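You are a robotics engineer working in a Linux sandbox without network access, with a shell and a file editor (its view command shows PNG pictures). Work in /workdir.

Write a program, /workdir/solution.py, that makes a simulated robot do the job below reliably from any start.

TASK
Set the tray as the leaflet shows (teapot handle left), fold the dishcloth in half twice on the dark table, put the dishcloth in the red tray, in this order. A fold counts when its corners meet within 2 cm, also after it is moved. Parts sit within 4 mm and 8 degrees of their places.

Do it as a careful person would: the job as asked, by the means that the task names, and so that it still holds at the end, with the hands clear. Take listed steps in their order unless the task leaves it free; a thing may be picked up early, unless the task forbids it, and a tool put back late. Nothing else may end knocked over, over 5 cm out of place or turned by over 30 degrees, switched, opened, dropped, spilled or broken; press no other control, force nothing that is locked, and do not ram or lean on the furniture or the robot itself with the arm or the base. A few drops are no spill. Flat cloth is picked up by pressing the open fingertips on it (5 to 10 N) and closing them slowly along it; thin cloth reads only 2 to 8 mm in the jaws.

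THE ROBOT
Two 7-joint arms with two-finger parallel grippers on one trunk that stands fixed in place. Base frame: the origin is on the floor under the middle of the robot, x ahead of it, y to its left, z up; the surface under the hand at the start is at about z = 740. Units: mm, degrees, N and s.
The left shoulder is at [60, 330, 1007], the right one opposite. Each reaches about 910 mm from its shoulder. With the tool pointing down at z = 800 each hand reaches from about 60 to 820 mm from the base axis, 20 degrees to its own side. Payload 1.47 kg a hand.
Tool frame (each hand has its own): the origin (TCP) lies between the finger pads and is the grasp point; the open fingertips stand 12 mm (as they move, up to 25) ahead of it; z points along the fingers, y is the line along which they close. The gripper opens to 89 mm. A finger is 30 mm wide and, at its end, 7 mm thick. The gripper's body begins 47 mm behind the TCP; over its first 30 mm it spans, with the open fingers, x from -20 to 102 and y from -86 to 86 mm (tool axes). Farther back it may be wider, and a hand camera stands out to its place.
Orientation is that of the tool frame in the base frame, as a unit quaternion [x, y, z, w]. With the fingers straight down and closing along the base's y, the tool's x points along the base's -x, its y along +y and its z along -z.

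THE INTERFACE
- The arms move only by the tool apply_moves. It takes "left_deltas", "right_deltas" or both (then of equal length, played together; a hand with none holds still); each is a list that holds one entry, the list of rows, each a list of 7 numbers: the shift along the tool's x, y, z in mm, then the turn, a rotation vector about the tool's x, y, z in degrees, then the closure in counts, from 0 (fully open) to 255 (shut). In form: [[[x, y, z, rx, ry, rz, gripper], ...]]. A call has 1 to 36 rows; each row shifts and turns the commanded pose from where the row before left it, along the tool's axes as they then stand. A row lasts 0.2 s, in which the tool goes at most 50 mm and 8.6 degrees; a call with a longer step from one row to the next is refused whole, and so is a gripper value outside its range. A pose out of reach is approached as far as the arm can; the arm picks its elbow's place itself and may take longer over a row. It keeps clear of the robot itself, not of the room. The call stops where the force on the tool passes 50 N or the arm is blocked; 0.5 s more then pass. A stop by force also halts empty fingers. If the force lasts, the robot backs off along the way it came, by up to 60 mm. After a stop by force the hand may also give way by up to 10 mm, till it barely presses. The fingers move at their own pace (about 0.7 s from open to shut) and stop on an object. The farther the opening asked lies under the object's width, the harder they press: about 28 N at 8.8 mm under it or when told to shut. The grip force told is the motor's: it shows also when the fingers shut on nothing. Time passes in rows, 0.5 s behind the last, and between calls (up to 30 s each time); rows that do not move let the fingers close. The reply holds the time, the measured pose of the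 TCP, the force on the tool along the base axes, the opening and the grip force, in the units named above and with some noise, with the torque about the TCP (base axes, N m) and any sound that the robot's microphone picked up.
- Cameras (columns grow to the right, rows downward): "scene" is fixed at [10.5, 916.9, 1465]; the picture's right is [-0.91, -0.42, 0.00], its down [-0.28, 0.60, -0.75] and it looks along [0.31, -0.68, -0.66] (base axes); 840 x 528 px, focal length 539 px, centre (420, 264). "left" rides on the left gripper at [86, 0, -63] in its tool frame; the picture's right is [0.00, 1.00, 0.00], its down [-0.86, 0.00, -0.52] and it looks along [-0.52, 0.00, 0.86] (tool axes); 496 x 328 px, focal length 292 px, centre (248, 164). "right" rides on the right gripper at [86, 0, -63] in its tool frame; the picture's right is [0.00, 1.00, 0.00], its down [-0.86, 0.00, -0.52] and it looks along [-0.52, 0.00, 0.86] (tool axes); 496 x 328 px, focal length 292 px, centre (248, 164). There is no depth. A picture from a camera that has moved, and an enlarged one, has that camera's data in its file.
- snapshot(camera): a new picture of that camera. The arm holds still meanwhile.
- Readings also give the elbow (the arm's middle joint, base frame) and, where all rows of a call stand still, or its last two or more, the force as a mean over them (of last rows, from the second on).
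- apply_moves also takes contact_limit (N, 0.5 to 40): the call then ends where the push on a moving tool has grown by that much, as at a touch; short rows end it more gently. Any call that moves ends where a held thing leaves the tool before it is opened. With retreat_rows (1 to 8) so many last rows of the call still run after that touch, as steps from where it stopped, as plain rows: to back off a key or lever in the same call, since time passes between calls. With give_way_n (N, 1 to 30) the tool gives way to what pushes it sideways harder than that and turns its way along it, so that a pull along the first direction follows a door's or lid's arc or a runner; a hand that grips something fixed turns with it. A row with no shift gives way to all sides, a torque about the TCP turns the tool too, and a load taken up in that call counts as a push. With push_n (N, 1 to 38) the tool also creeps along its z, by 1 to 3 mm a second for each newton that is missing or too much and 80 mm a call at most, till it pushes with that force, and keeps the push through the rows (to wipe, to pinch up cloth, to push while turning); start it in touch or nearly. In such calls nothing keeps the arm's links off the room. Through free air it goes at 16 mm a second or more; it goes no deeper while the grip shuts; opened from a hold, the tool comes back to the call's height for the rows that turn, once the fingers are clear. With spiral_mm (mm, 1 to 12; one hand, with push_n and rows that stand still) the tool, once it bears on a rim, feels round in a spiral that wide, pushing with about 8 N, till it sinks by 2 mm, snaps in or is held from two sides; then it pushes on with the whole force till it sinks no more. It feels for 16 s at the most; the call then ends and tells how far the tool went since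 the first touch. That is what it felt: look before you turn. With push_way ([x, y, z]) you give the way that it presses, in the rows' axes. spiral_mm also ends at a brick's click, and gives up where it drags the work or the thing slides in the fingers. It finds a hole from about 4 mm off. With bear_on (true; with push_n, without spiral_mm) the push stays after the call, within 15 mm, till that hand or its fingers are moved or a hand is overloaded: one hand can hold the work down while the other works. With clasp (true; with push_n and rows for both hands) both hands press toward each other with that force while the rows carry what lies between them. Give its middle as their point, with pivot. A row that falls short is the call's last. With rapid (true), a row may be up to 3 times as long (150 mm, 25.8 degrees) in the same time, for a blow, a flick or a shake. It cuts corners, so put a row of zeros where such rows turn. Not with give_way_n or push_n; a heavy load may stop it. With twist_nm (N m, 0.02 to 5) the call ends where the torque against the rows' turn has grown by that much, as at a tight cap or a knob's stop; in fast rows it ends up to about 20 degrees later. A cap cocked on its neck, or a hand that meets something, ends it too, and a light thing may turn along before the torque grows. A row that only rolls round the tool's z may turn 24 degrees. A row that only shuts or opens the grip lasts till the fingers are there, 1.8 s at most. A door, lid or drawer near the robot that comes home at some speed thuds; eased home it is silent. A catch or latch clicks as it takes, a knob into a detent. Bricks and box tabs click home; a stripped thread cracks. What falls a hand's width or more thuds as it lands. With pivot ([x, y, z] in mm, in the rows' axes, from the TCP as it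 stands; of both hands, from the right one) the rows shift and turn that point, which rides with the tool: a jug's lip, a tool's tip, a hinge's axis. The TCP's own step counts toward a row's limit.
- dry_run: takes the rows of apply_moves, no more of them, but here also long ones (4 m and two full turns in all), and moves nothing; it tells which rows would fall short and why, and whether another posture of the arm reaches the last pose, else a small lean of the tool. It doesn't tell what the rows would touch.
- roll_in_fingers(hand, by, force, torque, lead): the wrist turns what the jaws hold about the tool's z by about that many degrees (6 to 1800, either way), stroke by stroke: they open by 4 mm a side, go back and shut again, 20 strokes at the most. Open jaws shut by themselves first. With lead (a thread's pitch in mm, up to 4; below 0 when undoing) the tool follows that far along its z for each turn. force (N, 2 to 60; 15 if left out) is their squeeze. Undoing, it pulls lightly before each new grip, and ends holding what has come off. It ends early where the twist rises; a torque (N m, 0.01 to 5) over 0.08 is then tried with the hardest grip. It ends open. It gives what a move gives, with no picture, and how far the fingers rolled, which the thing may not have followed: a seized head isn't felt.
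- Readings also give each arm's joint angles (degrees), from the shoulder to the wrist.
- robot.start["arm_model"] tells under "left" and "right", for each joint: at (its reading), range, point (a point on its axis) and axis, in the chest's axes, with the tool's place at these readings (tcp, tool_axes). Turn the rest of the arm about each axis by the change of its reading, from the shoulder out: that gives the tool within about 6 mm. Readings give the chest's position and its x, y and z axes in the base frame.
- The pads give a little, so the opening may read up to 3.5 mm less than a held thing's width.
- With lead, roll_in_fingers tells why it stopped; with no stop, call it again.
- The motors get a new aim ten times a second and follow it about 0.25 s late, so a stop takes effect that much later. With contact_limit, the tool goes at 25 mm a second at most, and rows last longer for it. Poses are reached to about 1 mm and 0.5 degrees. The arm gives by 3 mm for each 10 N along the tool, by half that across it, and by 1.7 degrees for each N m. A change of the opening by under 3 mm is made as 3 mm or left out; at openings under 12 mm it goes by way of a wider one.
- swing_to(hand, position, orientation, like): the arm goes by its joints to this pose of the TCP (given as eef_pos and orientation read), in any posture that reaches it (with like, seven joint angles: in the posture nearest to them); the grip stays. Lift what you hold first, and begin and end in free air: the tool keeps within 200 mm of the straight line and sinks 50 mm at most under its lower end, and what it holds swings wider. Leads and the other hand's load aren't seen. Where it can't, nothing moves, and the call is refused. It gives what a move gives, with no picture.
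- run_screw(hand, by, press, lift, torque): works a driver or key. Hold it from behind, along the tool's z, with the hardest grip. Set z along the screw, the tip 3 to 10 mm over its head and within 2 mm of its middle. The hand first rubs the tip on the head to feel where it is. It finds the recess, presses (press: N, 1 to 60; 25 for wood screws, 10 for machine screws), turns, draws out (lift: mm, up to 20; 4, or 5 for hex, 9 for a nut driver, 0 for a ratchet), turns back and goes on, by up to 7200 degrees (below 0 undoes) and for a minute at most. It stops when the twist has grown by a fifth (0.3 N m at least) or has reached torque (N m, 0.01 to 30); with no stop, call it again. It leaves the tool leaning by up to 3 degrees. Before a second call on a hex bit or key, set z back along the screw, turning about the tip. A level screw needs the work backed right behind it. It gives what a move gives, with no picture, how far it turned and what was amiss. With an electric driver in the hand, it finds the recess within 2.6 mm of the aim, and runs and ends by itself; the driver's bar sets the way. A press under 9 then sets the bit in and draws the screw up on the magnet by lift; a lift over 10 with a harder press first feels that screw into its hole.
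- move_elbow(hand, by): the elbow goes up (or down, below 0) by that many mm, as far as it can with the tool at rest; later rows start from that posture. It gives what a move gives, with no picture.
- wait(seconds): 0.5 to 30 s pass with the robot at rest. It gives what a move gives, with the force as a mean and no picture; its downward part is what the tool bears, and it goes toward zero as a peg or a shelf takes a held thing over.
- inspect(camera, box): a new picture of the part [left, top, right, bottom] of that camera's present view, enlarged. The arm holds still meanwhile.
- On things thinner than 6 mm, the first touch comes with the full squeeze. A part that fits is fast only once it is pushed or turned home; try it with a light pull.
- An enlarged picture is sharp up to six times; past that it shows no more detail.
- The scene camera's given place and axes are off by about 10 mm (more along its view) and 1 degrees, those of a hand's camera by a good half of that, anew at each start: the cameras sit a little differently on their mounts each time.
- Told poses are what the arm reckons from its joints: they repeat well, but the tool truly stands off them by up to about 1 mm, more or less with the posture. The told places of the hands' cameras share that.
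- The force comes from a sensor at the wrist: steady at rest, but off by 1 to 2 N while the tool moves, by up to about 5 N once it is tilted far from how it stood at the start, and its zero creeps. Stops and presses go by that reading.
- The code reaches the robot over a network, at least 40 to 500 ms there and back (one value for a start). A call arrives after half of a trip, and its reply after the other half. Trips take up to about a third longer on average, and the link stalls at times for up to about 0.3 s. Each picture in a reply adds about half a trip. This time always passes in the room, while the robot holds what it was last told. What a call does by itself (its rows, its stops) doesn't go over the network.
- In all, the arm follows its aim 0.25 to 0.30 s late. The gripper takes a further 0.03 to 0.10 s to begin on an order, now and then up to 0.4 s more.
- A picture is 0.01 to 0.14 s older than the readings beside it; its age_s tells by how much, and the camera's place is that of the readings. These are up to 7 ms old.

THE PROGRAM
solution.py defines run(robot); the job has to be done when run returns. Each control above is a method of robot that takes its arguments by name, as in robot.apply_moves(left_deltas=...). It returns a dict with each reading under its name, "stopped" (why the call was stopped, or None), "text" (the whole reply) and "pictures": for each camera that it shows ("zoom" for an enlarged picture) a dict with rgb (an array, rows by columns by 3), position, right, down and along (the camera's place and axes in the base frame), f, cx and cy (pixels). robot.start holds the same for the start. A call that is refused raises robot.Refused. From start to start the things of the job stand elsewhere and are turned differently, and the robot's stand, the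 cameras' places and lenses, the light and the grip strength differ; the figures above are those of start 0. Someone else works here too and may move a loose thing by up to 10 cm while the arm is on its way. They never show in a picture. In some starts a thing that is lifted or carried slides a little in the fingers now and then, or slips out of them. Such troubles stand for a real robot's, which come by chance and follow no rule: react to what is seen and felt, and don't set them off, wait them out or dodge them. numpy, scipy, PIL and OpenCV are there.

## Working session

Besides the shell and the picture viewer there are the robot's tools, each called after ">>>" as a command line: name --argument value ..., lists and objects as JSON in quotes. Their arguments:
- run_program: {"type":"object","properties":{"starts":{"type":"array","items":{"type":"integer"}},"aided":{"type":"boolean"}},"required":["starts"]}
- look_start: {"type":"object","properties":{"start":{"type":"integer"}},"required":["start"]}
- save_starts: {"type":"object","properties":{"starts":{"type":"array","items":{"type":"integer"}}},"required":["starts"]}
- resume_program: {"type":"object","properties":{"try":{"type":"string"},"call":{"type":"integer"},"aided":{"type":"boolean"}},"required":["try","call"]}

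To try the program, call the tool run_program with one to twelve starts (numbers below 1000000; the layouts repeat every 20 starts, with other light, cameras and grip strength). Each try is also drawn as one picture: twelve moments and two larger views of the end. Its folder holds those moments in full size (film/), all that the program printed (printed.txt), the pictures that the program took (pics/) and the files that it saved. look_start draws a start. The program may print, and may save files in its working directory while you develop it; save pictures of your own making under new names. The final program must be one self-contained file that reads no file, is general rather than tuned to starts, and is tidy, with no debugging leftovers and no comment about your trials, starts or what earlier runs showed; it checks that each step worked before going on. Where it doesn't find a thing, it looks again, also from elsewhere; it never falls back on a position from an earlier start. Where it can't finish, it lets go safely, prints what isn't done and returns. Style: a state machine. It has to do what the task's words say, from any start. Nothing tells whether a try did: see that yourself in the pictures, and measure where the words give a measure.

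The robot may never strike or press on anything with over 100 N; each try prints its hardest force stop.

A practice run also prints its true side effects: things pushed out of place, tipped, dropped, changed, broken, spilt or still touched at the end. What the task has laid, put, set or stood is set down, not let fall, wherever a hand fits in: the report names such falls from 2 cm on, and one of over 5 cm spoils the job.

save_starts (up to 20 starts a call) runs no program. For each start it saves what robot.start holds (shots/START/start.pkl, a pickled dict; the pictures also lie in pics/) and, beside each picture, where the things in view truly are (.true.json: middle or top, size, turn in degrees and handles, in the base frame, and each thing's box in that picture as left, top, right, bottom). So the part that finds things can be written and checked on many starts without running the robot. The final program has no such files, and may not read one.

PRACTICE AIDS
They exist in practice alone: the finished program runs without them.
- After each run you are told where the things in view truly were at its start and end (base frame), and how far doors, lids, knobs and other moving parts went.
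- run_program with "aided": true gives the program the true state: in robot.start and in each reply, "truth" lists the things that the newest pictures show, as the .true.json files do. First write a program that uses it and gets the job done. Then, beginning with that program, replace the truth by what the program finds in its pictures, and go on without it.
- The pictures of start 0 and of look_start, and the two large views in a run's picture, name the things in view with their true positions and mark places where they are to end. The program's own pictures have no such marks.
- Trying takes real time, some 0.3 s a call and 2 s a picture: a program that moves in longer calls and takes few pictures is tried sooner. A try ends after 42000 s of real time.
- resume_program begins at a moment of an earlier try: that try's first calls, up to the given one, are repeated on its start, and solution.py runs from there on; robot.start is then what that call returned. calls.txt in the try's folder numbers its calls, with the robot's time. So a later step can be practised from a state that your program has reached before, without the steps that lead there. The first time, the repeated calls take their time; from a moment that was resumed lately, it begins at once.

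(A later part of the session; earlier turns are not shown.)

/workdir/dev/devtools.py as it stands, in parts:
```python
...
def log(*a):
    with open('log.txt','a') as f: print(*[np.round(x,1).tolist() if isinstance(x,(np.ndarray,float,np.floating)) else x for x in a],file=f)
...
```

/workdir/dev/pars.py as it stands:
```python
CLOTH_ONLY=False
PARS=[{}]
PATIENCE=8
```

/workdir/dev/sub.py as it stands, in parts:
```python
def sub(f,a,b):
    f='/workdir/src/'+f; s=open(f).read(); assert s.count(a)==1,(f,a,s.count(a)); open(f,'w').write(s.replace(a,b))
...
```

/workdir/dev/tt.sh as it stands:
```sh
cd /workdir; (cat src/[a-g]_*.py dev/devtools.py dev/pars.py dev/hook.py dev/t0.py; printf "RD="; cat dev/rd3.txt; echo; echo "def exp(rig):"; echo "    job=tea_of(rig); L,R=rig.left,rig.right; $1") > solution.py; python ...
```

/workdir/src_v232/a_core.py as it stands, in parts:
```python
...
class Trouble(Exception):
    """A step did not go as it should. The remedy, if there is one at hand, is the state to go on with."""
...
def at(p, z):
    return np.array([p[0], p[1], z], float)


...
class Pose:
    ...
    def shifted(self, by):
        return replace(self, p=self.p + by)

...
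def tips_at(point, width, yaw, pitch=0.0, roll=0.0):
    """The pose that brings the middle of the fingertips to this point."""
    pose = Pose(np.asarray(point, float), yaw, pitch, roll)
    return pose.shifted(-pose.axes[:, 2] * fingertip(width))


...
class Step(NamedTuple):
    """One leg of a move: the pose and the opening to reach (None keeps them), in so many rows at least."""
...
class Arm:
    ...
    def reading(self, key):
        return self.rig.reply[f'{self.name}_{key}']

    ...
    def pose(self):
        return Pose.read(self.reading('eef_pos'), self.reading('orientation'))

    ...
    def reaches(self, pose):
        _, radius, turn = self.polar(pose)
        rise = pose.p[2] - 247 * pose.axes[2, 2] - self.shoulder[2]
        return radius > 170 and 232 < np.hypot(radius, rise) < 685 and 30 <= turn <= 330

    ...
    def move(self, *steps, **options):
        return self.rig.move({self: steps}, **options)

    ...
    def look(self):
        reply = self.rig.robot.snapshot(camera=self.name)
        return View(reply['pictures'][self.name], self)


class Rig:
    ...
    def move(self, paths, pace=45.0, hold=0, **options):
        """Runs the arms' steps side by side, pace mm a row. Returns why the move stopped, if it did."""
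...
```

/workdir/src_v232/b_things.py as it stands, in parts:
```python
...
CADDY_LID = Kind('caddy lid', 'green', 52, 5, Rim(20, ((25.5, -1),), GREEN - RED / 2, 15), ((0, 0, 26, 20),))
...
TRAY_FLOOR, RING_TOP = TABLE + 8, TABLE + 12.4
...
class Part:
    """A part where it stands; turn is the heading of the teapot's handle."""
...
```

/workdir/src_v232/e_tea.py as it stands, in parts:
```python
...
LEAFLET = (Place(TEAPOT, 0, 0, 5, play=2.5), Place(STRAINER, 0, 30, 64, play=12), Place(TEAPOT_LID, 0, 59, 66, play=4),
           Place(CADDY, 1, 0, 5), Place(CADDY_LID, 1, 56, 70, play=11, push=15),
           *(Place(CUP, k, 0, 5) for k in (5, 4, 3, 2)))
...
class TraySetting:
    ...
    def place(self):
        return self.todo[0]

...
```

```bash
cd /workdir && cat src/e_tea.py
```

```text
# ---------------------------------------------------------------- setting the tray

class Place(NamedTuple):
    """A place in the leaflet. Heights count from the tray's floor."""
    kind: Kind
    ring: int
    seat: float         # height of the part's foot when it sits there
    brim: float         # height of what it has to pass into or over
    play: float = 2.0   # how far above its seat the hand may feel a touch when it has gone in
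    push: float = 0.0   # N with which it is pushed home


LEAFLET = (Place(TEAPOT, 0, 0, 5, play=2.5), Place(STRAINER, 0, 30, 64, play=12), Place(TEAPOT_LID, 0, 59, 66, play=4),
           Place(CADDY, 1, 0, 5), Place(CADDY_LID, 1, 56, 70, play=11, push=15),
           *(Place(CUP, k, 0, 5) for k in (5, 4, 3, 2)))
HANDLE_LEFT = 90.0
SQUEEZE = 11.0      # how far under a part's width the jaws are driven


class Table:
    """What is known to stand on the table."""

    def __init__(self):
        self.tray, self.red_tray, self.leaflet, self.parts = None, None, None, []

    @property
    def loose(self):
        return [part for part in self.parts if not part.placed]

    def hulls(self, *but):
        things = [self.tray, self.red_tray, self.leaflet] + [part for part in self.parts if part not in but]
        return np.vstack([np.zeros(4)] + [thing.hull() for thing in things if thing])

    def on_ring(self, index):
        """The parts that are set on this ring, from the bottom up."""
        return sorted((part for part in self.parts if part.placed and apart(part.foot, self.tray.ring(index)) < 15),
                      key=lambda part: part.foot[2])

    @property
    def free_rings(self):
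        return [k for k in range(len(RINGS)) if not self.on_ring(k)]

    def sight_loose(self, view, kinds, near, half):
        """The parts of these kinds that the view shows standing loose on the table or on the tray."""
        def on_tray(sighting):
            kind, foot = sighting.part.kind, sighting.part.foot
            if clearance(foot[None], self.tray.hull()) > 0:
                return sighting
            rim = view.onto(view.project(foot + Z * kind.rim.height), TRAY_FLOOR + 2 + kind.rim.height)
            return sight_part(view, kind, rim - Z * kind.rim.height)

        taken = np.vstack([self.leaflet.hull()] + [part.hull() for part in self.parts if part.placed])
        sightings = [on_tray(s) for kind in kinds for s in find_parts(view, kind, at(near, TABLE), half)]
        return [s for s in sightings if s and clearance(s.part.foot[None], taken) > 12]

    def locate_leaflet(self, arm):
        for shift in ((100, -20), (120, 130), (120, -170), (220, 0)):
            view = look_at(arm, self.tray.centre + at(shift, 0), 540, 180, self.hulls())
            leaflet = view and find_leaflet(view, self.tray)
            if leaflet:
                self.leaflet = leaflet
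                return
        if not self.leaflet:
            raise Trouble('the leaflet was not found')

    def move_tray(self, tray):
        for part in self.parts:
            if part.placed:
                part.foot = tray.centre + turned(part.foot - self.tray.centre, tray.turn - self.tray.turn)
                part.turn += tray.turn - self.tray.turn
        self.tray = tray

    def take_stock(self, sightings, wanted):
        """Takes for the loose parts those on which two views agree. Returns the kinds that are still missing."""
        def votes(one):
            return sum(max(s.score - 0.45, 0.16) for s in sightings
                       if s.part.kind is one.part.kind and apart(s.part.foot, one.part.foot) < 5)

        missing, found = list(wanted), []
        for sighting in sorted(sightings, key=lambda s: (-votes(s), -s.score)):
            part = sighting.part
            if votes(sighting) > 0.6 and part.kind in missing and all(apart(part.foot, p.foot) > 40 for p in found):
                missing.remove(part.kind)
                found.append(part)
        self.parts = [part for part in self.parts if part.placed] + found
        return missing

    def update(self, view):
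        """Follows the loose parts in a close view. Returns those that it shows."""
        shown = []
        for part in self.loose:
            sighting = sight_part(view, part.kind, part.foot, 5)
            if not sighting and fit_rim(view, part.kind.rim, part.foot).seen > 0.8:
                others = [p for p in self.loose if p is not part]
                sighting = next((s for s in self.sight_loose(view, [part.kind], part.foot, 120)
                                 if s.score > 0.6 and all(apart(s.part.foot, p.foot) > 45 for p in others)), None)
            if sighting:
                part.foot = sighting.part.foot
                part.turn = sighting.part.turn if sighting.score > 0.55 else part.turn
                shown.append(part)
        return shown


class TraySetting:
    """The states in which the left hand sets the tray. Each returns the next."""

    CLOSE = (((0, 20), 300, 270), ((0, 0), 250, 180), ((0, -20), 300, 90))      # aim from the tray, distance, yaw
    SURVEY = (((-140, -90), 400, 180), ((-140, 150), 400, 180), ((-20, 270), 420, 180), ((120, 170), 450, 180),
              ((-110, -40), 380, 270), ((-100, 220), 380, 90), ((80, 260), 400, 90), ((-200, 60), 330, 270),
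              ((60, -100), 450, 180), ((-60, 380), 420, 180))
    QUARTERS = ((-140, 0), (-140, 290), (150, 290), (150, 0), (-100, -290))
    ACROSS = ((180, 0.7), (180, 0.85), (0, -0.45), (0, -0.6), (180, 1), (0, -0.75))    # side, pitch per degree of tilt
    PROBES = [radius * way(angle) for radius, angles in (
        (0, (0,)), (2.4, (0, 180, 90, 270)), (4.8, range(0, 360, 45)), (7.2, (0, 180))) for angle in angles]

    def __init__(self, rig, table, then):
        self.arm, self.table, self.then = rig.left, table, then
        self.todo = list(LEAFLET)
        self.part = self.grasp = self.held = self.tipped = None
        self.vacated = []       # the spots of the table from which parts were taken
        self.lost = None        # where the part in hand slipped away
        self.missed = None      # the kind of part that was missed since the last grip
        self.sought = []        # the neighbours that got a look of their own in this step

    @property
    def place(self):
        return self.todo[0]

    def look_at(self, target, distance, yaw, slant=0.0):
        return look_at(self.arm, target, distance, yaw, self.table.hulls(), slant)

    def unwind(self):
        self.arm.move(self.arm.pose.raised_to(max(self.arm.pose.p[2], TABLE + 230)))
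        self.arm.go_to_rest()

    def find_tray(self):
        table = self.table
        for spot in ((520, 230), (520, 60), (520, 400), (650, 230)):
            view = self.look_at(at(spot, TABLE), 540, 180)
            tray = view and find_tray(view, at(spot, TABLE))
            if not tray:
                continue
            if len(table.free_rings) > 2:
                tray = fit_tray(view, tray, table.free_rings, (0, 180))
            if not table.tray or apart(tray.centre, table.tray.centre) > 6:
                table.move_tray(Tray(at(tray.centre, TABLE), tray.turn))
            return self.find_leaflet
        raise Trouble('the bamboo tray was not found')

    def find_leaflet(self):
        self.table.locate_leaflet(self.arm)
        return self.measure_tray if self.table.free_rings else self.survey

    def sight_rings(self, vantages):
        table, free, sightings = self.table, self.table.free_rings, []
        for shift, distance, yaw in vantages:
            view = self.look_at(table.tray.centre + at(shift, 0), distance, yaw)
            rings = view and see_rings(view, fit_tray(view, table.tray, free), free)
            if rings:
                sightings.append((view, np.array(list(rings)), view.project(list(rings.values())), RING_TOP))
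        return sightings

    def measure_tray(self):
        """Measures the rings from three sides. With two views from afar, that shows how the camera sits on the hand."""
        table, sightings = self.table, self.sight_rings(self.CLOSE)
        if not self.arm.calibrated:
            if len(sightings) == len(self.CLOSE):
                calibrate(self.arm, sightings)
            if not self.arm.calibrated:
                raise Trouble("the tray's rings were not seen well")
            calibrate(self.arm, sightings + self.sight_rings(self.SURVEY[:2]))
        rings = [ring for view, ids, pixels, z in sightings for ring in zip(ids, view.onto(pixels, z))]
        if len(rings) > 1:
            table.move_tray(tray_through(rings, table.tray))
        for part in table.on_ring(0)[-1:] + table.on_ring(1)[-1:]:
            fits = [fit_rim(view, part.kind.rim, part.foot, 5) for view, *_ in sightings]
            part.foot = np.mean([fit.foot for fit in fits if fit.good] or [part.foot], axis=0)
        return self.survey

    def survey(self):
        """Looks round the tray, then closely at what is doubtful, till all parts that are not yet set are found."""
        table, wanted, sightings = self.table, [place.kind for place in self.todo], []
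        missing = wanted

        def vantages():
            yield from ((table.tray.centre + at(shift, 0), distance, yaw) for shift, distance, yaw in self.SURVEY)
            doubtful = [s.part.foot for s in distinct(sightings)
                        if s.part.kind in missing and all(apart(s.part.foot, p.foot) > 40 for p in table.parts)]
            yield from ((foot, 280, yaw) for foot in doubtful[:3] for yaw in (135, 225))

        for spot, distance, yaw in vantages():
            view = self.look_at(spot, distance, yaw)
            if view:
                sightings += table.sight_loose(view, set(wanted), spot, 380)
                missing = table.take_stock(sightings, wanted)
            if not missing:
                return self.choose
        return self.miss(missing[0])

    def miss(self, kind):
        """A part that is missed twice, or after a slip, may have tipped."""
        again, self.missed = self.missed is kind, kind
        if again or self.lost is not None:
            return self.seek_tipped
        raise Trouble(f'the {kind.name} does not stand where it was sought')

    def seek_tipped(self):
        """Looks aslant for a part that has tipped and may have rolled: where it left the hand, then round the tray."""
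        table, kind = self.table, self.missed
        things = np.vstack([table.leaflet.hull()] + [part.hull() for part in table.parts])

        def seek(spot, distance, yaws, half):
            views = list(filter(None, [self.look_at(spot, distance, yaw % 360, 23) for yaw in yaws]))
            cloth = [(x, y, 10, z) for view in views for x, y, z in blue_squares(Plan(view, at(spot, TABLE), 280))]
            return find_tipped(views, kind, spot, half, np.vstack([things, *cloth])) if views else (None, 0)

        spots = [table.tray.centre + at(shift, 0) for shift in self.QUARTERS]
        if self.lost is not None:
            spots = sorted(spots + [self.lost], key=lambda spot: apart(spot, self.lost))
        self.tipped, best = None, 0.36
        for spot in spots:
            self.unwind()
            tipped, score = seek(at(spot, TABLE + 30), 380, (45, 135, 225, 315), 160)
            if score > 0.36:
                tipped, score = seek(tipped.centre, 260, np.add(tipped.toward, (110, 180, 250)), 40)
            if score > best:
                self.tipped, best = tipped, score
            if best > 0.55:
                break
        if not self.tipped:
            raise Trouble(f'the {kind.name} was not found')
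        self.part = Part(kind, at(self.tipped.centre, TABLE + 25), self.tipped.toward + 45)
        table.parts.append(self.part)
        return self.take_tipped

    def roll_back(self):
        """Puts the shut fingers into the teapot's mouth and rolls it back onto its foot."""
        arm, (centre, toward, tilt) = self.arm, self.tipped
        poses = [tips_at(centre + way(toward) * tilt / 9 + Z * (tilt / 3 - 15), 0, toward + side) for side in (90, 270)]
        mouth = min(poses, key=lambda pose: abs(arm.polar(pose)[2] - 180))
        travel(arm, mouth.shifted(Z * 45), self.table.hulls(), width=0)
        arm.must(mouth, pace=5, contact_limit=5)
        arm.move(mouth.shifted(-way(toward) * 1.45 * tilt - Z * tilt / 5), pace=3, contact_limit=6)
        arm.move(arm.pose.shifted(Z * 25), pace=4)
        raise Trouble('the teapot had to be rolled back onto its foot')

    def take_tipped(self):
        """Grips a tipped part across its axis, leaning so that the hand can turn it upright."""
        arm, part, kind, (centre, toward, tilt) = self.arm, self.part, self.part.kind, self.tipped
        lean, axis, width = self.tipped.lean, self.tipped.lean.apply(Z), opening_for(kind)
        foot = centre - axis * kind.rim.height
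        tips = foot + axis * kind.grip
        if kind is TEAPOT:
            part.turn = handle_heading(arm.look(), foot, lean)[0]
            grips = [(part.turn + side, 0) for side in (90, 270, 65, 115, 245, 295)]
        else:
            tips -= Z * tilt / 11
            grips = [(toward + side + skew, share * tilt) for side, share in self.ACROSS for skew in (0, 10, -10)]
        turns = lean * Rotation.from_euler('ZY', grips, degrees=True)
        poses = [tips_at(tips, kind.width, *angles) for angles in turns.as_euler('ZYX', degrees=True)]
        rooms = [min(hand_gap(q, width, self.table.hulls(part)), 2) if arm.reaches(q) else -np.inf for q in poses]
        if max(rooms) < 0 and kind is TEAPOT:
            return self.roll_back
        if max(rooms) < -3:
            raise Trouble(f'there is no room or reach to stand the {kind.name} up')
        pose = poses[np.argmax(rooms)]
        travel(arm, pose.shifted(Z * 55), self.table.hulls(), width=width)
        part.foot = foot
        self.shut_on(pose, axis)
        return self.park

    def park(self):
        """Stands a part that may sit askew in the fingers on a free spot, from which it can be taken squarely."""
        arm, held, part = self.arm, self.held, self.part
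        hulls, width = self.table.hulls(part), opening_for(part.kind)
        feet = self.vacated + [other.foot for other in self.table.loose if other is not part]
        goals = [(replace(part, foot=at((a + b) / 2, TABLE), turn=part.turn + turn), arm.pose.yaw + turn)
                 for a, b in combinations_with_replacement(feet, 2) for turn in range(-180, 180, 20)]
        poses = [held.pose_for(goal, yaw) for goal, yaw in goals if clearance(goal.underside(), hulls) > 15.5]
        pitch = arm.pose.pitch
        poses = [pose for pose in poses if all(arm.reaches(q) and arm.polar(q)[1] > 220 + abs(q.pitch) / 3
                                               for q in (pose, replace(pose, pitch=pitch)))]
        if not poses:
            raise Trouble(f'there is no free spot for the {part.kind.name}')
        pose = max(poses, key=lambda q: min(hand_gap(q, width, hulls), 10) - apart(q.p, arm.pose.p) / 100
                   - abs(arm.polar(q)[2] - 180) / 60)
        arm.must(arm.pose.shifted(Z * 25), pace=10)
        load = replace(part, foot=at(held.now().foot, TABLE + 25))
        convey(arm, load, replace(pose.shifted(Z * 35), pitch=pitch), hulls, headroom=30)
        arm.must(pose.shifted(Z * 25))
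        arm.move(pose.shifted(-Z * 20), pace=3, contact_limit=4)
        held.check()
        arm.move(Step(width=width, rows=4), hold=3)
        self.held, self.lost = None, pose.p
        arm.move(arm.pose.shifted(Z * 40 - pose.axes[:, 2] * 40), pace=10)
        raise Trouble(f'the {part.kind.name} had to be stood on a free spot')

    def choose(self):
        """Takes up the leaflet's next step."""
        if not self.todo:
            return self.review
        if abs(self.arm.reading('joint angles')[2]) > 35:
            self.unwind()
        ring, self.sought = self.table.tray.ring(self.place.ring), []
        self.part = min((p for p in self.table.loose if p.kind is self.place.kind), key=lambda p: apart(p.foot, ring))
        return self.approach

    def seat(self):
        """The part as it is to sit."""
        below = self.table.on_ring(self.place.ring)
        centre = self.table.tray.ring(self.place.ring)
        if below:
            centre = 0.25 * centre + 0.75 * below[-1].foot
        return Part(self.place.kind, at(centre, TRAY_FLOOR + self.place.seat), HANDLE_LEFT + self.table.tray.turn)

    def approach(self):
        """Goes over the part and sees whether it and its neighbours still stand where they stood."""
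        table, part, kind = self.table, self.part, self.part.kind
        before = np.array([p.foot for p in table.loose])
        self.grasp = plan_grasp(self.arm, part, self.seat(), table.hulls(part, *table.on_ring(self.place.ring)))
        hover = grasp_pose(part, self.grasp.take, self.grasp.pitch).shifted(Z * (kind.top - kind.grip + 70))
        travel(self.arm, hover, table.hulls(), width=opening_for(kind))
        view = self.arm.look()
        if part not in table.update(view) and not is_askew(view, part):
            table.parts.remove(part)
            return self.miss(kind)
        moved = abs(before - [p.foot for p in table.loose]).max() > 8
        return self.approach if self.seek_neighbour(view) or moved else self.grip

    def seek_neighbour(self, view):
        """Looks from above for a loose part that this view should show, but doesn't. Tells whether there was one."""
        for other in self.table.loose:
            fit = fit_rim(view, other.kind.rim, other.foot)
            if other not in self.sought + [self.part] and fit.seen > 0.3 and fit.support < 0.35:
                self.sought.append(other)
                view = self.look_at(other.foot, 340, 180)
                if not view or other not in self.table.update(view):
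                    raise Trouble(f'the {other.kind.name} is not where it was')
                return True
        return False

    def grip(self):
        arm, part, kind = self.arm, self.part, self.part.kind
        pose = grasp_pose(part, self.grasp.take, self.grasp.pitch)
        above = pose.shifted(Z * (kind.top - kind.grip + 15))
        arm.move(above, hold=1)
        arm.settle(above)
        view = arm.look()
        fit, askew = fit_rim(view, kind.rim, part.foot), is_askew(view, part)
        if fit.support < 0.4 and not askew or apart(fit.foot, part.foot) > 4:
            self.table.parts.remove(part)
            return self.miss(kind)
        if self.seek_neighbour(view):
            return self.approach
        self.shut_on(pose)
        if askew or self.lost is not None and clearance(part.underside(), self.table.tray.hull()) < 0:
            return self.park
        if part.foot[2] < TABLE + 1:
            self.vacated.append(part.foot)
        return self.carry

    def shut_on(self, pose, axis=Z):
        arm, kind = self.arm, self.part.kind
        arm.move(pose, pace=5, contact_limit=6)
        if arm.pose.p[2] > pose.p[2] + 4:
            raise Trouble(f'the fingers met something above the {kind.name}')
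        arm.settle(pose)
        arm.move(Step(width=kind.width - SQUEEZE, rows=4), hold=2)
        if abs(arm.width - kind.width + 1) > 3.5:
            raise Trouble(f'the fingers did not shut squarely on the {kind.name}')
        self.held, self.missed = Held(arm, self.part, axis), None

    def carry(self):
        arm, table, held = self.arm, self.table, self.held
        goal = self.seat()
        over = replace(goal, foot=at(goal.foot, TRAY_FLOOR + self.place.brim + 20))
        convey(arm, held.now(), held.pose_for(over, self.grasp.put), table.hulls(self.part))
        held.follow(arm.look())
        return self.set_down

    def set_down(self):
        """Lowers the part till it touches; where it lands on the brim, it is lifted and tried a little aside."""
        arm, held, place, goal = self.arm, self.held, self.place, self.seat()

        def is_in():
            return arm.pose.p[2] < held.pose_for(goal, self.grasp.put).p[2] + place.play

        clear = 0
        for shift in self.PROBES:
            pose = held.pose_for(goal, self.grasp.put).shifted(turned(shift, self.grasp.put))
            above = pose.raised_to(max(pose.p[2] + place.brim - place.seat + 5, clear))
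            arm.move(arm.pose.raised_to(max(arm.pose.p[2], above.p[2])), above, hold=1)
            arm.settle(above)
            arm.move(pose.shifted(-Z * 16), pace=2.5, contact_limit=5)
            held.check()
            if not is_in():
                held.follow(arm.look())
            if is_in():
                break
            clear = arm.pose.p[2] + 5
        else:
            raise Trouble(f'the {place.kind.name} did not go into its place')
        if place.push:
            arm.move(Step(rows=10), push_n=place.push)
        self.part.foot, self.part.turn = goal.foot, goal.turn
        arm.move(Step(width=place.kind.width + 8), hold=2)
        self.held = self.lost = None
        arm.move(arm.pose.shifted(Z * (place.kind.top - place.kind.grip + 65)), pace=20, hold=1)
        return self.check

    def check(self):
        """Sees whether the part sits in its place; if not, it is taken again."""
        part, goal, view = self.part, self.seat(), self.arm.look()
        fit, askew = fit_rim(view, part.kind.rim, part.foot, 6), is_askew(view, part)
        if fit.support < 0.4 and not askew:
            raise Trouble(f'the {part.kind.name} is not where it was set')
        part.foot = fit.foot
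        if part.kind is TEAPOT:
            part.turn = handle_heading(view, part.foot)[0]
        is_off = apart(part.foot, goal.foot) > (4 if self.place.seat else 3.2)
        if askew or is_off or abs(wrap(part.turn - goal.turn)) > 5.5:
            raise Trouble(f'the {part.kind.name} does not sit in its place', self.approach)
        self.confirm_tray(view)
        part.placed = True
        self.todo.pop(0)
        self.table.update(view)
        return self.choose

    def confirm_tray(self, view):
        """Makes sure that the tray has stayed: by a ring in this view, else by its outline from above."""
        tray = self.table.tray
        if not see_rings(view, tray, set(self.table.free_rings) - {self.place.ring}):
            view = self.look_at(tray.centre, 450, 180)
            outline = view and find_tray(view, tray.centre)
            if outline and apart(outline.centre, tray.centre) > 8:
                raise Trouble('the bamboo tray is not where it was')

    def review(self):
        """Looks at the set tray from both ends. A part that sits too high seems to stand in two places."""
        table = self.table
        views = [self.look_at(table.tray.centre + Y * aside, 380, 180) for aside in (-110, 110)]
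        for place in {place.ring: place for place in LEAFLET}.values():
            part, ring = table.on_ring(place.ring)[-1], table.tray.ring(place.ring)
            fits = [fit_rim(view, part.kind.rim, part.foot, 6) for view in views if view]
            feet = [fit.foot for fit in fits if fit.support > 0.4]
            part.foot = np.mean(feet or [part.foot], axis=0)
            if not feet or apart(part.foot, ring) > 4.5 or apart(feet[0], feet[-1]) > 5.5:
                part.placed, self.todo = False, [place]
                raise Trouble(f'the {part.kind.name} no longer sits in its place', self.choose if feet else None)
        self.arm.go_to_rest()
        return self.then

    def left_undone(self):
        return [f'the {place.kind.name} is not set' for place in self.todo]

    def let_go(self):
        """Sets a part that is still held back where it was taken, and lifts the open hand clear."""
        arm, held, self.held = self.arm, self.held, None
        if held and held.holds:
            with suppress(Trouble):
                convey(arm, held.now(), held.pose.shifted(Z * 20), self.table.hulls(held.part))
            arm.move(arm.pose.shifted(Z * (TABLE - held.now().foot[2] - 10)), pace=5, contact_limit=5)
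        if held:
            self.lost = held.now().foot
        if self.part and arm.asked > 0:
            arm.move(Step(width=min(max(arm.width, self.part.kind.width) + 8, OPEN)), hold=2)
        arm.move(arm.pose.raised_to(max(arm.pose.p[2], TABLE + 230)), Step(width=OPEN), pace=20)

    def recover(self):
        self.let_go()
        self.arm.go_to_rest()
        return self.find_tray


class Held:
    """A part in the hand: its foot and its axis in the tool's frame."""

    SLIDES = ((0, 0), (0, 6), (0, -6), (0, 12), (0, -12), (7, 0), (-7, 0), (7, 8), (-7, 8), (0, 18))

    def __init__(self, arm, part, axis):
        self.arm, self.part, self.pose = arm, part, arm.pose
        self.gripped = (part.foot - arm.pose.p) @ arm.pose.axes * [1, 0, 1], axis @ arm.pose.axes
        self.foot, self.axis = self.gripped
        self.first = self.measure(arm.look(), self.SLIDES[:1]) or self.gripped

    def measure(self, view, slides):
        """Foot and axis as the view shows them best, sought at each of these slides; or None."""
        pose, best, found = view.pose, 0.88, None
        for x, z in slides:
            fit = fit_rim(view, self.part.kind.rim, pose.to_base(self.gripped[0] + [x, 0, z]), 5, loose=True)
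            foot, score = (fit.foot - pose.p) @ pose.axes, fit.support + 0.08 * (x == z == 0)
            if score > best and fit.seen > 0.2 and (abs(foot - self.gripped[0] - 5 * Z) < [15, 6, 18]).all():
                best, found = score, (foot, fit.axis @ pose.axes)
        return found

    @property
    def holds(self):
        return self.arm.width > self.part.kind.width - SQUEEZE + 2.5

    def check(self):
        if not self.holds:
            raise Trouble(f'the {self.part.kind.name} slipped out of the fingers')

    def follow(self, view):
        """Takes account of a slide in the fingers. A small one along the line of sight can't be told from none."""
        self.check()
        last = self.measure(view, self.SLIDES)
        if last:
            (foot, axis), (slide, tilt) = self.gripped, np.subtract(last, self.first)
            sight = foot + axis * self.part.kind.rim.height - CAMERA_PLACE
            slide -= sight * np.clip(slide[0], -5.5, 5.5) / sight[0]
            self.foot = foot + slide * [1, 0, 1] * (np.linalg.norm(slide) > 3)
            self.axis = axis + tilt * (np.linalg.norm(tilt) > 0.12)

    def now(self):
        pose = self.arm.pose
        return replace(self.part, foot=pose.to_base(self.foot), turn=self.part.turn + pose.yaw - self.pose.yaw)

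    def pose_for(self, goal, yaw):
        """The pose of the hand with which the part stands as the goal, as upright as the hand can hold it."""
        if self.part.kind is TEAPOT:
            yaw = self.pose.yaw + goal.turn - self.part.turn
        pose = Pose(goal.foot, yaw, float(np.clip(np.degrees(np.arctan2(self.axis[0], -self.axis[2])), -35, 62)))
        return pose.shifted(-pose.axes @ self.foot)
```

```bash
cd /workdir && cat dev/t0.py; grep -n "def tilts" -A14 dev/*.py | head -40; sed -n 100,128p runs/232_start1713/calls.txt; ls runs/232_start1713; grep -n "CADDY" src/b_things.py; grep -n "def is_askew" -A22 src/c_sight.py
```

```text
def tea_of(rig):
    d=RD[min(RD,key=lambda t:abs(t+1-rig.reply['time_s']))]; t=Table(); t.tray=Tray(at(d['tray'],TABLE)); job=TraySetting(rig,t,None)
    rig.left.mount=np.array(d['mount']); rig.left.calibrated=True; job.vacated=list(np.array(d['spots']))
    for k in range(d['done']): p=job.seat(); p.placed=True; t.parts.append(p); job.todo.pop(0)
    job.lost=rig.left.pose.p; return job
def tilts(rig): return [(t['name'][-6:],np.round(t['centre']).tolist(),t['tilt']) for t in rig.truth or [] if t['name'] in KINDS and t.get('tilt',0)>3]
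def tgo(job,state,steps=40):
    n=len(job.todo); bad=0; rig=job.arm.rig; seq=[]
    while state and len(job.todo)==n and bad<2 and len(seq)<steps:
        name=state.__name__; seq.append(name)
        try: state=state()
        except Trouble as e: state=e.remedy or job.recover; bad+=1
        if name=='seek_tipped' and job.tipped: log(name,job.tipped.centre,job.tipped.toward,job.tipped.tilt,tilts(rig))
        if name in('roll_back','park','take_tipped'): rig.left.look(name); log(name,rig.left.width,rig.left.pose.pitch,tilts(rig))
    log(*[s[:5] for s in seq],'OK' if len(job.todo)<n else 'FAIL')
_ft=find_tipped
def find_tipped(views,kind,*a):
    import time; t=time.process_time(); r=_ft(views,kind,*a); log(' ft',len(views),int(time.process_time()-t),int(100*r[1])); return r
def run(robot):
    import traceback
    rig=Rig(robot); rig.truth=[]; rig.reply=robot.wait(seconds=.5)
    for a in (rig.left,rig.right): a.asked=a.width
    try: exp(rig)
    except Exception: log(traceback.format_exc()[-350:])
    finally: dump()
def lay(job,spot,yaw,w=48.5):
    L=job.arm; L.move(L.pose.shifted(Z*60),pace=15); L.move(*L.route(L.pose,Pose(at(spot,L.pose.p[2]),yaw,L.pose.pitch)),pace=20)
    L.move(replace(L.pose,pitch=L.pose.pitch+52),pace=15); L.move(L.pose.shifted(-Z*90),pace=4,contact_limit=4); L.move(Step(width=80,rows=3),hold=4); L.move(L.pose.shifted(Z*100))
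    job.lost=L.pose.p; job.held=None
def until(job,name,steps=30):
    state=job.recover; seq=[]; rig=job.arm.rig; bad=0
    while state.__name__!=name and len(seq)<steps and bad<3:
        n=state.__name__; seq.append(n[:5])
        try: state=state()
        except Trouble as e: log('TR',n,str(e)[:60],rig.left.width); state=e.remedy or job.recover; bad+=1
        if n=='seek_tipped' and job.tipped: log(n,job.tipped.centre,job.tipped.toward,job.tipped.tilt,tilts(rig))
        if n in('roll_back','park','take_tipped'): rig.left.look(n); log(n,rig.left.width,rig.left.pose.pitch,tilts(rig))
    log(*seq); return state.__name__==name
dev/t0.py:6:def tilts(rig): return [(t['name'][-6:],np.round(t['centre']).tolist(),t['tilt']) for t in rig.truth or [] if t['name'] in KINDS and t.get('tilt',0)>3]
dev/t0.py-7-def tgo(job,state,steps=40):
dev/t0.py-8-    n=len(job.todo); bad=0; rig=job.arm.rig; seq=[]
dev/t0.py-9-    while state and len(job.todo)==n and bad<2 and len(seq)<steps:
dev/t0.py-10-        name=state.__name__; seq.append(name)
dev/t0.py-11-        try: state=state()
dev/t0.py-12-        except Trouble as e: state=e.remedy or job.recover; bad+=1
dev/t0.py-13-        if name=='seek_tipped' and job.tipped: log(name,job.tipped.centre,job.tipped.toward,job.tipped.tilt,tilts(rig))
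dev/t0.py-14-        if name in('roll_back','park','take_tipped'): rig.left.look(name); log(name,rig.left.width,rig.left.pose.pitch,tilts(rig))
dev/t0.py-15-    log(*[s[:5] for s in seq],'OK' if len(job.todo)<n else 'FAIL')
dev/t0.py-16-_ft=find_tipped
dev/t0.py-17-def find_tipped(views,kind,*a):
dev/t0.py-18-    import time; t=time.process_time(); r=_ft(views,kind,*a); log(' ft',len(views),int(time.process_time()-t),int(100*r[1])); return r
dev/t0.py-19-def run(robot):
dev/t0.py-20-    import traceback
100 201.9 s apply_moves
101 203.5 s apply_moves
102 205.5 s apply_moves
103 205.7 s snapshot
104 208.7 s apply_moves
105 208.9 s snapshot
106 210.5 s apply_moves
107 211.7 s apply_moves
108 212.9 s apply_moves
109 213.2 s snapshot
110 215.4 s apply_moves
111 216.6 s apply_moves
112 217.8 s apply_moves
113 220.0 s apply_moves
114 220.3 s snapshot
115 226.3 s apply_moves
116 226.6 s snapshot
117 228.2 s apply_moves
118 230.5 s apply_moves
119 233.3 s apply_moves
120 235.3 s apply_moves
121 237.1 s apply_moves
122 237.4 s snapshot
123 240.3 s apply_moves
124 240.6 s snapshot
125 242.1 s apply_moves
126 242.4 s snapshot
127 244.8 s apply_moves
128 247.8 s apply_moves
calls.txt
film
film.png
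pics
printed.txt
solution.py
46:CADDY = Kind('caddy', 'green', 50.5, 48, Rim(70, ((20.0, 1),), BLUE, 10), ((0, 0, 25.5, 70),),
48:CADDY_LID = Kind('caddy lid', 'green', 52, 5, Rim(20, ((25.5, -1),), GREEN - RED / 2, 15), ((0, 0, 26, 20),))
153:def is_askew(view, part):
154-    """Whether the part shows in about its place, but tilted. The caddy lid's rim is too faint to tell."""
155-    fit = fit_rim(view, part.kind.rim, part.foot, 6, loose=True)
156-    return part.kind is not CADDY_LID and fit.support > 0.9 and np.hypot(*fit.axis[:2]) > np.radians(3)
157-
158-
159-def find_parts(view, kind, near, half):
160-    """The parts of this kind that stand within half of near, whose height is that of their feet. The best is first."""
161-    plan = Plan(view, near + Z * kind.rim.height, half + 35, 1.5)
162-    radius, outward, sign = circles(kind.rim)
163-    score = Slopes(plan, kind.rim.tone).match(outward * (radius - 0.7 * sign)[:, None], outward * sign[:, None])
164-    cells = sorted(plan.peaks(score, 0.35, 15), key=lambda c: -score[tuple(c)])
165-    centres = [c for c in map(plan.place, cells) if has_face(view, c, kind)]
166-    sightings = [sight_part(view, kind, at(centre, near[2])) for centre in centres[:12]]
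167-    return distinct([s for s in sightings if s and apart(s.part.foot, near) < half])
168-
169-
170-def distinct(sightings):
171-    """The sightings, the best first, without those that overlap a better one."""
172-    kept = []
173-    for sighting in sorted(sightings, key=lambda s: -s.score):
174-        if all(apart(sighting.part.foot, other.part.foot) > 40 for other in kept):
175-            kept.append(sighting)
```

```bash
cd /workdir && sed -n 1,400p src/a_core.py | sed -n 20,260p; cat dev/hook.py | head -40
```

```text
X, Y, Z = np.eye(3)


class Trouble(Exception):
    """A step did not go as it should. The remedy, if there is one at hand, is the state to go on with."""

    def __init__(self, what, remedy=None):
        super().__init__(what)
        self.remedy = remedy


# ---------------------------------------------------------------- geometry

def way(angle):
    """The level unit vector at this angle from the base's x axis."""
    a = np.radians(angle)
    return np.stack([np.cos(a), np.sin(a), 0 * a], -1)


def heading(v):
    return float(np.degrees(np.arctan2(v[1], v[0])))


def wrap(angle):
    return (angle + 180) % 360 - 180


def at(p, z):
    return np.array([p[0], p[1], z], float)


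def apart(p, q):
    """The level distance between two points."""
    return float(np.hypot(p[0] - q[0], p[1] - q[1]))


def unit(vectors):
    return vectors / np.linalg.norm(vectors, axis=-1, keepdims=True)


def turned(points, angle):
    return Rotation.from_euler('z', angle, degrees=True).apply(points)


@dataclass(frozen=True)
class Pose:
    """A pose of the tool. With all angles zero it points down, its camera toward the robot."""
    p: np.ndarray
    yaw: float
    pitch: float = 0.0
    roll: float = 0.0

    DOWN = np.diag([-1.0, 1.0, -1.0])

    @classmethod
    def read(cls, position, quaternion):
        turn = Rotation.from_matrix(Rotation.from_quat(quaternion).as_matrix() @ cls.DOWN)
        return cls(np.array(position, float), *turn.as_euler('ZYX', degrees=True))

    @property
    def axes(self):
        return Rotation.from_euler('ZYX', [self.yaw, self.pitch, self.roll], degrees=True).as_matrix() @ self.DOWN

    def shifted(self, by):
        return replace(self, p=self.p + by)

    def raised_to(self, z):
        return replace(self, p=at(self.p, z))

    def rolled(self, by):
        return replace(self, roll=self.roll + by)

    def to_base(self, points):
        return np.asarray(points) @ self.axes.T + self.p


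# ---------------------------------------------------------------- the hand

CAMERA_PLACE = np.array([86.0, 0.0, -63.0])
CAMERA_AIM = np.array([-0.385, 0.0, 0.923])     # toward the middle of what the fingers leave in sight
OPEN = 89.0


def fingertip(width):
    """How far the fingertips stand ahead of the TCP at this opening."""
    return float(np.interp(width, [0, 8, 19, 37, 54, 72, 89], [24.8, 25.5, 25.7, 24.8, 22.7, 18.7, 12.7]))


def tips_at(point, width, yaw, pitch=0.0, roll=0.0):
    """The pose that brings the middle of the fingertips to this point."""
    pose = Pose(np.asarray(point, float), yaw, pitch, roll)
    return pose.shifted(-pose.axes[:, 2] * fingertip(width))


def camera_at(target, distance, yaw, pitch, roll=0.0):
    """The pose from which the hand camera looks at the target."""
    pose = Pose(np.asarray(target, float), yaw, pitch, roll)
    return pose.shifted(-pose.axes @ (CAMERA_PLACE + CAMERA_AIM * distance))


def finger_points(width):
    """Points on the outside of the finger on the tool's +y side."""
    return np.array([(x, width / 2 + y, fingertip(width) - back)
                     for back, thick in ((0, 8), (18, 17), (38, 30), (55, 40))
                     for x in (-15, 0, 15) for y in (0, thick)], float)


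def hand_points(width):
    """Points on the outside of fingers, gripper body, camera and wrist, in the tool frame."""
    finger = finger_points(width)
    body = [(x, y, z) for z in (-47, -90) for x in np.linspace(-30, 102, 5) for y in np.linspace(-86, 86, 7)
            if abs(y) < 60 or x < 40]
    wrist = [65 * way(a) + z * Z for a in range(0, 360, 45) for z in (-130, -190, -250)]
    return np.vstack([finger, finger * [1, -1, 1], body, wrist])


class Step(NamedTuple):
    """One leg of a move: the pose and the opening to reach (None keeps them), in so many rows at least."""
    pose: Pose = None
    width: float = None
    rows: int = 1


class Arm:
    """One arm: its readings, its reach and the correction of its camera's mount."""

    def __init__(self, rig, name, shoulder, rest, rest_joints):
        self.rig, self.name = rig, name
        self.shoulder, self.rest, self.rest_joints = np.array(shoulder, float), rest, rest_joints
        self.asked = OPEN
        self.mount, self.calibrated = np.zeros(6), False

    def reading(self, key):
        return self.rig.reply[f'{self.name}_{key}']

    @property
    def pose(self):
        return Pose.read(self.reading('eef_pos'), self.reading('orientation'))

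    @property
    def width(self):
        return self.reading('gripper_width')

    def polar(self, pose):
        """Bearing and distance of the wrist from the shoulder, and the hand's turn against the bearing."""
        wrist = pose.p - 247 * pose.axes[:, 2] - self.shoulder
        return heading(wrist), float(np.hypot(*wrist[:2])), (pose.yaw - heading(wrist)) % 360

    def reaches(self, pose):
        _, radius, turn = self.polar(pose)
        rise = pose.p[2] - 247 * pose.axes[2, 2] - self.shoulder[2]
        return radius > 170 and 232 < np.hypot(radius, rise) < 685 and 30 <= turn <= 330

    def between(self, start, end, share):
        """The pose part way along a straight move; the wrist never turns through its stop."""
        (a, _, turn_a), (b, _, turn_b) = self.polar(start), self.polar(end)
        return Pose(start.p + (end.p - start.p) * share, start.yaw + (b + turn_b - a - turn_a) * share,
                    start.pitch + (end.pitch - start.pitch) * share, start.roll + (end.roll - start.roll) * share)

    def route(self, start, end, legs=6):
        """Poses from start to end that keep the wrist away from the shoulder's axis."""
        poses = [self.between(start, end, k / legs) for k in range(1, legs)]
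        least = min(245, self.polar(start)[1], self.polar(end)[1])
        return [q.shifted(way(self.polar(q)[0]) * max(0, least - self.polar(q)[1])) for q in poses] + [end]

    def move(self, *steps, **options):
        return self.rig.move({self: steps}, **options)

    def must(self, *steps, **options):
        self.rig.must({self: steps}, **options)

    def settle(self, pose):
        """Takes out what is left of the error at the end of a move."""
        for _ in range(2):
            if np.linalg.norm(self.pose.p - pose.p) > 0.5:
                self.move(pose, hold=1)

    def vantage(self, target, distance, yaw, slant=0.0):
        """The pose in reach from which the camera looks down on the target most nearly at this slant."""
        leans = sorted(((p, r) for p in range(-24, 25, 8) for r in range(-32, 33, 8)), key=lambda v: np.hypot(*v))
        for turn in (0, 30, -30, 60, -60):
            for pitch, roll in leans:
                pose = camera_at(target, distance, yaw + turn, 23 - slant + pitch, roll)
                if self.reaches(pose):
                    return pose
        return None

    def go_to_rest(self):
        """Swings the empty hand, from free air, into the rest posture."""
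        robot = self.rig.robot
        try:
            self.rig.reply = robot.swing_to(hand=self.name, position=self.rest.p.tolist(), like=self.rest_joints,
                                            orientation=Rotation.from_matrix(self.rest.axes).as_quat().tolist())
        except robot.Refused:
            self.move(*self.route(self.pose, self.rest))

    def look(self):
        reply = self.rig.robot.snapshot(camera=self.name)
        return View(reply['pictures'][self.name], self)


class Rig:
    """Both arms, and the moves that they make."""

    def __init__(self, robot):
        self.robot, self.reply = robot, robot.start
        self.left = Arm(self, 'left', (60, 330, 1007), Pose(np.array([420.0, 420, 1020]), 180),
                        [-14, -21, 0, 129, 0, 72, -14])
        self.right = Arm(self, 'right', (60, -330, 1007), Pose(np.array([400.0, -520, 1020]), 150),
                         [-29, -17, 0, 126, 0, 71, 1])

    def rest(self):
        for arm in (self.right, self.left):
            arm.go_to_rest()

    def move(self, paths, pace=45.0, hold=0, **options):
        """Runs the arms' steps side by side, pace mm a row. Returns why the move stopped, if it did."""
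        paths = {arm: [s if isinstance(s, Step) else Step(s) for s in steps] for arm, steps in paths.items()}
        poses = {arm: arm.pose for arm in paths}
        rows = {arm: [] for arm in paths}
        for steps in zip(*paths.values()):
            count = max(self._rows_needed(arm, poses[arm], step, pace) for arm, step in zip(paths, steps))
            for arm, step in zip(paths, steps):
                rows[arm] += self._rows(arm, poses[arm], step, count)
                poses[arm] = step.pose or poses[arm]
                arm.asked = arm.asked if step.width is None else step.width
        for arm in paths:
            rows[arm] += self._rows(arm, poses[arm], Step(), hold)
        for first in range(0, len(rows[arm]), 36):
            self.reply = self.robot.apply_moves(
                **{f'{arm.name}_deltas': [rows[arm][first:first + 36]] for arm in paths}, **options)
            if self.reply['stopped']:
                return self.reply['stopped']
        if 'push_n' not in options and any(np.linalg.norm(arm.pose.p - poses[arm].p) > 12 for arm in paths):
            return 'the move fell short'
        return None

    def must(self, paths, **options):
        """A move that has to run to its end."""
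        stop = self.move(paths, **options)
        if stop:
KINDS={'clay teapot':TEAPOT,'tea strainer':STRAINER,'teapot lid':TEAPOT_LID,'green tea caddy':CADDY,'caddy lid':CADDY_LID,'tasting cup':CUP}
G={}
def tfoot(t):
    f=at(t['centre'],t['foot_top_z'][0]); return f+turned([12.8,26.7,0],t['yaw']) if t['name']=='clay teapot' else f
def terr(rig,part):
    T=[t for t in rig.truth or [] if KINDS.get(t['name']) is part.kind]
    if not T: return None
    t=min(T,key=lambda t:apart(tfoot(t),part.foot)); return np.round(part.foot-tfoot(t),1).tolist()+([round(wrap(part.turn-t['yaw']+90))] if part.kind is TEAPOT else [])+[t.get('tilt')]
def corners(rig):
    rig.reply=rig.robot.wait(seconds=.5)
    t=[t for t in rig.reply['truth'] if t['name']=='dishcloth'] or [t for t in rig.truth if t['name']=='dishcloth']
    return np.array(t[0]['own_corners'])[[1,0,2,3]],t[0]
def rep(rig,tag):
    c,t=corners(rig); d=np.linalg.norm(c[:,None]-c,axis=2); d2=np.linalg.norm((c[:,None]-c)[...,:2],axis=2)
    mv='' if 'NL' not in G or np.linalg.norm(c[1]-G['NL'])>60 else '(%d %d)'%tuple((c[1]-G['NL'])[:2]); G['NL']=c[1]
    log(tag+mv,'|'.join(' '.join(str(int(round(v))) for v in q) for q in c[[0,2,3]]-c[1]),*(('max',int(d.max()),int(d2.max())) if tag[0]!=' ' else ())); return c
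ZS=[]
def shot(view,c,half,label):
    p=Plan(view,c,half,half/120); im=np.ascontiguousarray((p.rgb*(.4+.6*p.seen[...,None]))[::-1,::-1,::-1][:240,:240]).astype(np.uint8)
    cv2.putText(im,label,(3,18),0,.6,(0,255,255),2); ZS.append(im); cv2.imwrite('z.png',np.hstack(ZS))
LAST={}
_look2=Arm.look
def look2(self,label=''):
    import inspect as I
    LAST[self.name]=v=_look2(self,label or I.stack()[1].function); return v
Arm.look=look2
_fc=corner_slide
CS=[]
def corner_slide(view,near,x,y):
    c=_fc(view,near,x,y); CS.append(c); return c
_cs=cloth_share
def cloth_share(view,*a):
    c=_cs(view,*a); log(' w',view.arm.width,view.arm.rig.right.width,'sh',int(100*c)); return c
_gb=EdgeGrip.give_back
def gb(self):
    log(' BAD',self.rig.left.width,self.rig.right.width); self.rig.left.look('bad'); self.rig.right.look('bad'); _gb(self)
EdgeGrip.give_back=gb
NOTE=rep
RV=[]
def REVIEW(part,fits,ring):
```

```bash
cd /workdir && cat > dev/lid_exp.py <<'EOF'
def lidlog(rig,tag):
    rig.left.look(tag)
    T={t['name']:t for t in rig.truth or []}
    out=[]
    for n in ('green tea caddy','caddy lid'):
        if n in T: t=T[n]; out+=[np.round(t['centre'],1).tolist(),t['foot_top_z'],t.get('tilt')]
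    log(tag,*out); return T
def lidexp(rig):
    L=rig.left; T=lidlog(rig,'a'); c=T['caddy lid']['centre']; up=L.pose; yaw=up.yaw
    log('yaw',yaw,up.pitch)
    for w,f in ((0,8),(0,20),(26,20),(26,35)):
        p=tips_at(at(c,824),w,yaw)
        L.move(Step(p.shifted(Z*15),w,4),hold=1)
        L.move(p.shifted(-Z*10),pace=2.5,contact_limit=4); z0=L.pose.p[2]-p.p[2]
        L.move(Step(rows=10),push_n=f); log(w,f,round(z0,1),round(L.pose.p[2]-p.p[2],1),L.reading('force'))
        L.move(up,hold=1); lidlog(rig,'b')
EOF
sed -i 's#dev/t0.py;#dev/t0.py dev/lid_exp.py;#' dev/tt.sh; sh dev/tt.sh "lidexp(rig)"
```

```text
(no output)
```

>>> resume_program --try "232_start1713" --call 122 --aided true

```text
start 1713: the program ran to its end; ended at 274 s after 22 calls; force stops 0; side effects: none; picture: runs/233_start1713/film.png
truly, at the start (base frame, mm): clay teapot middle [390.0, 189.0, 772.0], turned 8.0 degrees; tea strainer middle [340.0, 51.0, 758.0], turned 86.0 degrees; teapot lid middle [352.0, -31.0, 756.0], turned 77.0 degrees; green tea caddy middle [459.0, 329.0, 775.0], turned 45.0 degrees; caddy lid middle [443.0, -57.0, 750.0], turned 99.0 degrees; tasting cup middle [448.0, 44.0, 765.0], turned -40.0 degrees; tasting cup middle [720.0, 437.0, 765.0], turned 57.0 degrees; tasting cup middle [565.0, 303.0, 765.0], turned 85.0 degrees; tasting cup middle [360.0, 340.0, 765.0], turned -176.0 degrees; dishcloth middle [511.0, -225.0, 741.0], its own corners [[339.0, -79.0, 741.0], [333.0, -352.0, 741.0], [676.0, -365.0, 741.0], [681.0, -92.0, 742.0]], 100% lying open; dark table top [630.0, -100.0, 740.0], turned -90.0 degrees; towel basket top [500.0, -500.0, 745.0], turned -90.0 degrees; bamboo tea tray middle [585.0, 125.0, 748.0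], turned -90.0 degrees; tea tray leaflet middle [807.0, 31.0, 873.0], turned -84.0 degrees; red tray middle [500.0, -500.0, 755.0], turned -90.0 degrees
truly, at the end (base frame, mm): clay teapot middle [632.0, 171.0, 780.0], turned 179.0 degrees; tea strainer middle [620.0, 144.0, 796.0], turned 68.0 degrees; teapot lid middle [621.0, 144.0, 823.0], turned 107.0 degrees; green tea caddy middle [627.0, 36.0, 783.0], turned -14.0 degrees; caddy lid middle [627.0, 36.0, 814.0], turned 137.0 degrees; tasting cup middle [448.0, 44.0, 765.0], turned -40.0 degrees; tasting cup middle [720.0, 437.0, 765.0], turned 57.0 degrees; tasting cup middle [565.0, 303.0, 765.0], turned 85.0 degrees; dishcloth middle [511.0, -225.0, 741.0], its own corners [[339.0, -79.0, 741.0], [333.0, -352.0, 741.0], [676.0, -365.0, 741.0], [681.0, -92.0, 742.0]], 100% lying open; dark table top [630.0, -100.0, 740.0], turned -90.0 degrees; towel basket top [500.0, -500.0, 745.0], turned -90.0 degrees; bamboo tea tray middle [586.0, 125.0, 748.0], turned -90.0 degrees; tea tray leaflet middle [807.0, 31.0, 873.0], turned -84.0 degrees; red tray middle [500.0, -500.0, 755.0], turned -90.0 degrees
```

```bash
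cd /workdir; cat runs/233_start1713/log.txt
```

```text
a [626.0, 36.0, 783.0] [748.0, 818.0] 0 [627.0, 36.0, 816.0] [803.0, 830.0] 6
yaw 150.3 -0.2
0 8 4.2 2.4 [-3.3, 2.1, 8.1]
b [626.0, 36.0, 783.0] [748.0, 818.0] 0 [627.0, 36.0, 815.0] [804.0, 827.0] 3
0 20 2.5 0.2 [-8.8, 5.1, 20.1]
STOP 256.2 the move fell short [('left', [626.0, 38.0, 887.0], [18.0, 38.0, 13.0, 78.0, -8.0, 65.0, 2.0])] []
b [626.0, 36.0, 783.0] [748.0, 818.0] 0 [626.0, 36.0, 814.0] [804.0, 824.0] 0
26 20 0.1 -0.1 [-7.4, 4.2, 19.6]
STOP 265.0 the move fell short [('left', [625.0, 38.0, 886.0], [18.0, 37.0, 13.0, 78.0, -8.0, 65.0, 2.0])] []
b [626.0, 36.0, 783.0] [748.0, 818.0] 0 [627.0, 36.0, 814.0] [804.0, 824.0] 0
26 35 0.4 -0.1 [-14.2, 7.5, 35.9]
b [627.0, 36.0, 783.0] [748.0, 818.0] 0 [627.0, 36.0, 814.0] [804.0, 824.0] 0
```

```bash
cd /workdir && python3 - <<'EOF'
import sys; sys.path.insert(0,'dev')
from sub import *
sub('src/e_tea.py','''        arm.move(arm.pose.shifted(Z * (place.kind.top - place.kind.grip + 65)), pace=20, hold=1)
        return self.check
''','''        arm.move(arm.pose.shifted(Z * (place.kind.top - place.kind.grip + 65)), pace=20, hold=1)
        return self.press_home if place.push else self.check

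    def press_home(self):
        """Feels the top of a tight lid with the shut fingers, and presses it level if it stands high."""
        arm, kind, above = self.arm, self.part.kind, self.arm.pose
        top = tips_at(self.part.foot + Z * kind.top, 0, above.yaw)
        if not arm.reaches(top):
            return self.check
        arm.move(Step(top.shifted(Z * 20), 0, rows=4), hold=1)
        arm.move(top.shifted(-Z * 3), pace=2.5, contact_limit=4)
        if arm.pose.p[2] > top.p[2] + 1.5:
            arm.move(Step(rows=10), push_n=self.place.push + 5)
        is_home = arm.pose.p[2] < top.p[2] + 4
        arm.move(above, Step(width=kind.width + 8, rows=3), pace=20, hold=1)
        if not is_home:
            raise Trouble(f'the {kind.name} did not go home', self.approach)
        return self.check
''')
EOF
sed -n 1,60p src/b_things.py | grep -n "top" ; cat >> dev/lid_exp.py <<'EOF'
def lidexp2(rig,job):
    L=rig.left; T=lidlog(rig,'a'); c=T['green tea caddy']['centre']
    job.todo=list(LEAFLET[4:]); job.part=Part(CADDY_LID,at(c,TRAY_FLOOR+56),0); job.part.foot+=[1,-1,0]
    mv=rig.move
    def m(*a,**k):
        r=mv(*a,**k); log(' ',np.round(L.pose.p,1).tolist(),L.reading('force'),L.width); return r
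    rig.move=m; log(job.press_home().__name__); lidlog(rig,'b')
EOF
sh dev/tt.sh "lidexp2(rig,job)"
```

```text
32:    hull: tuple         # upright cylinders (x, y, radius, top) that enclose it
36:    def top(self):Traceback (most recent call last):
  File "<stdin>", line 3, in <module>
  File "/workdir/dev/sub.py", line 2, in sub
    f='/workdir/src/'+f; s=open(f).read(); assert s.count(a)==1,(f,a,s.count(a)); open(f,'w').write(s.replace(a,b))
                           ~~~~^^^
FileNotFoundError: [Errno 2] No such file or directory: '/workdir/src/src/e_tea.py'
```

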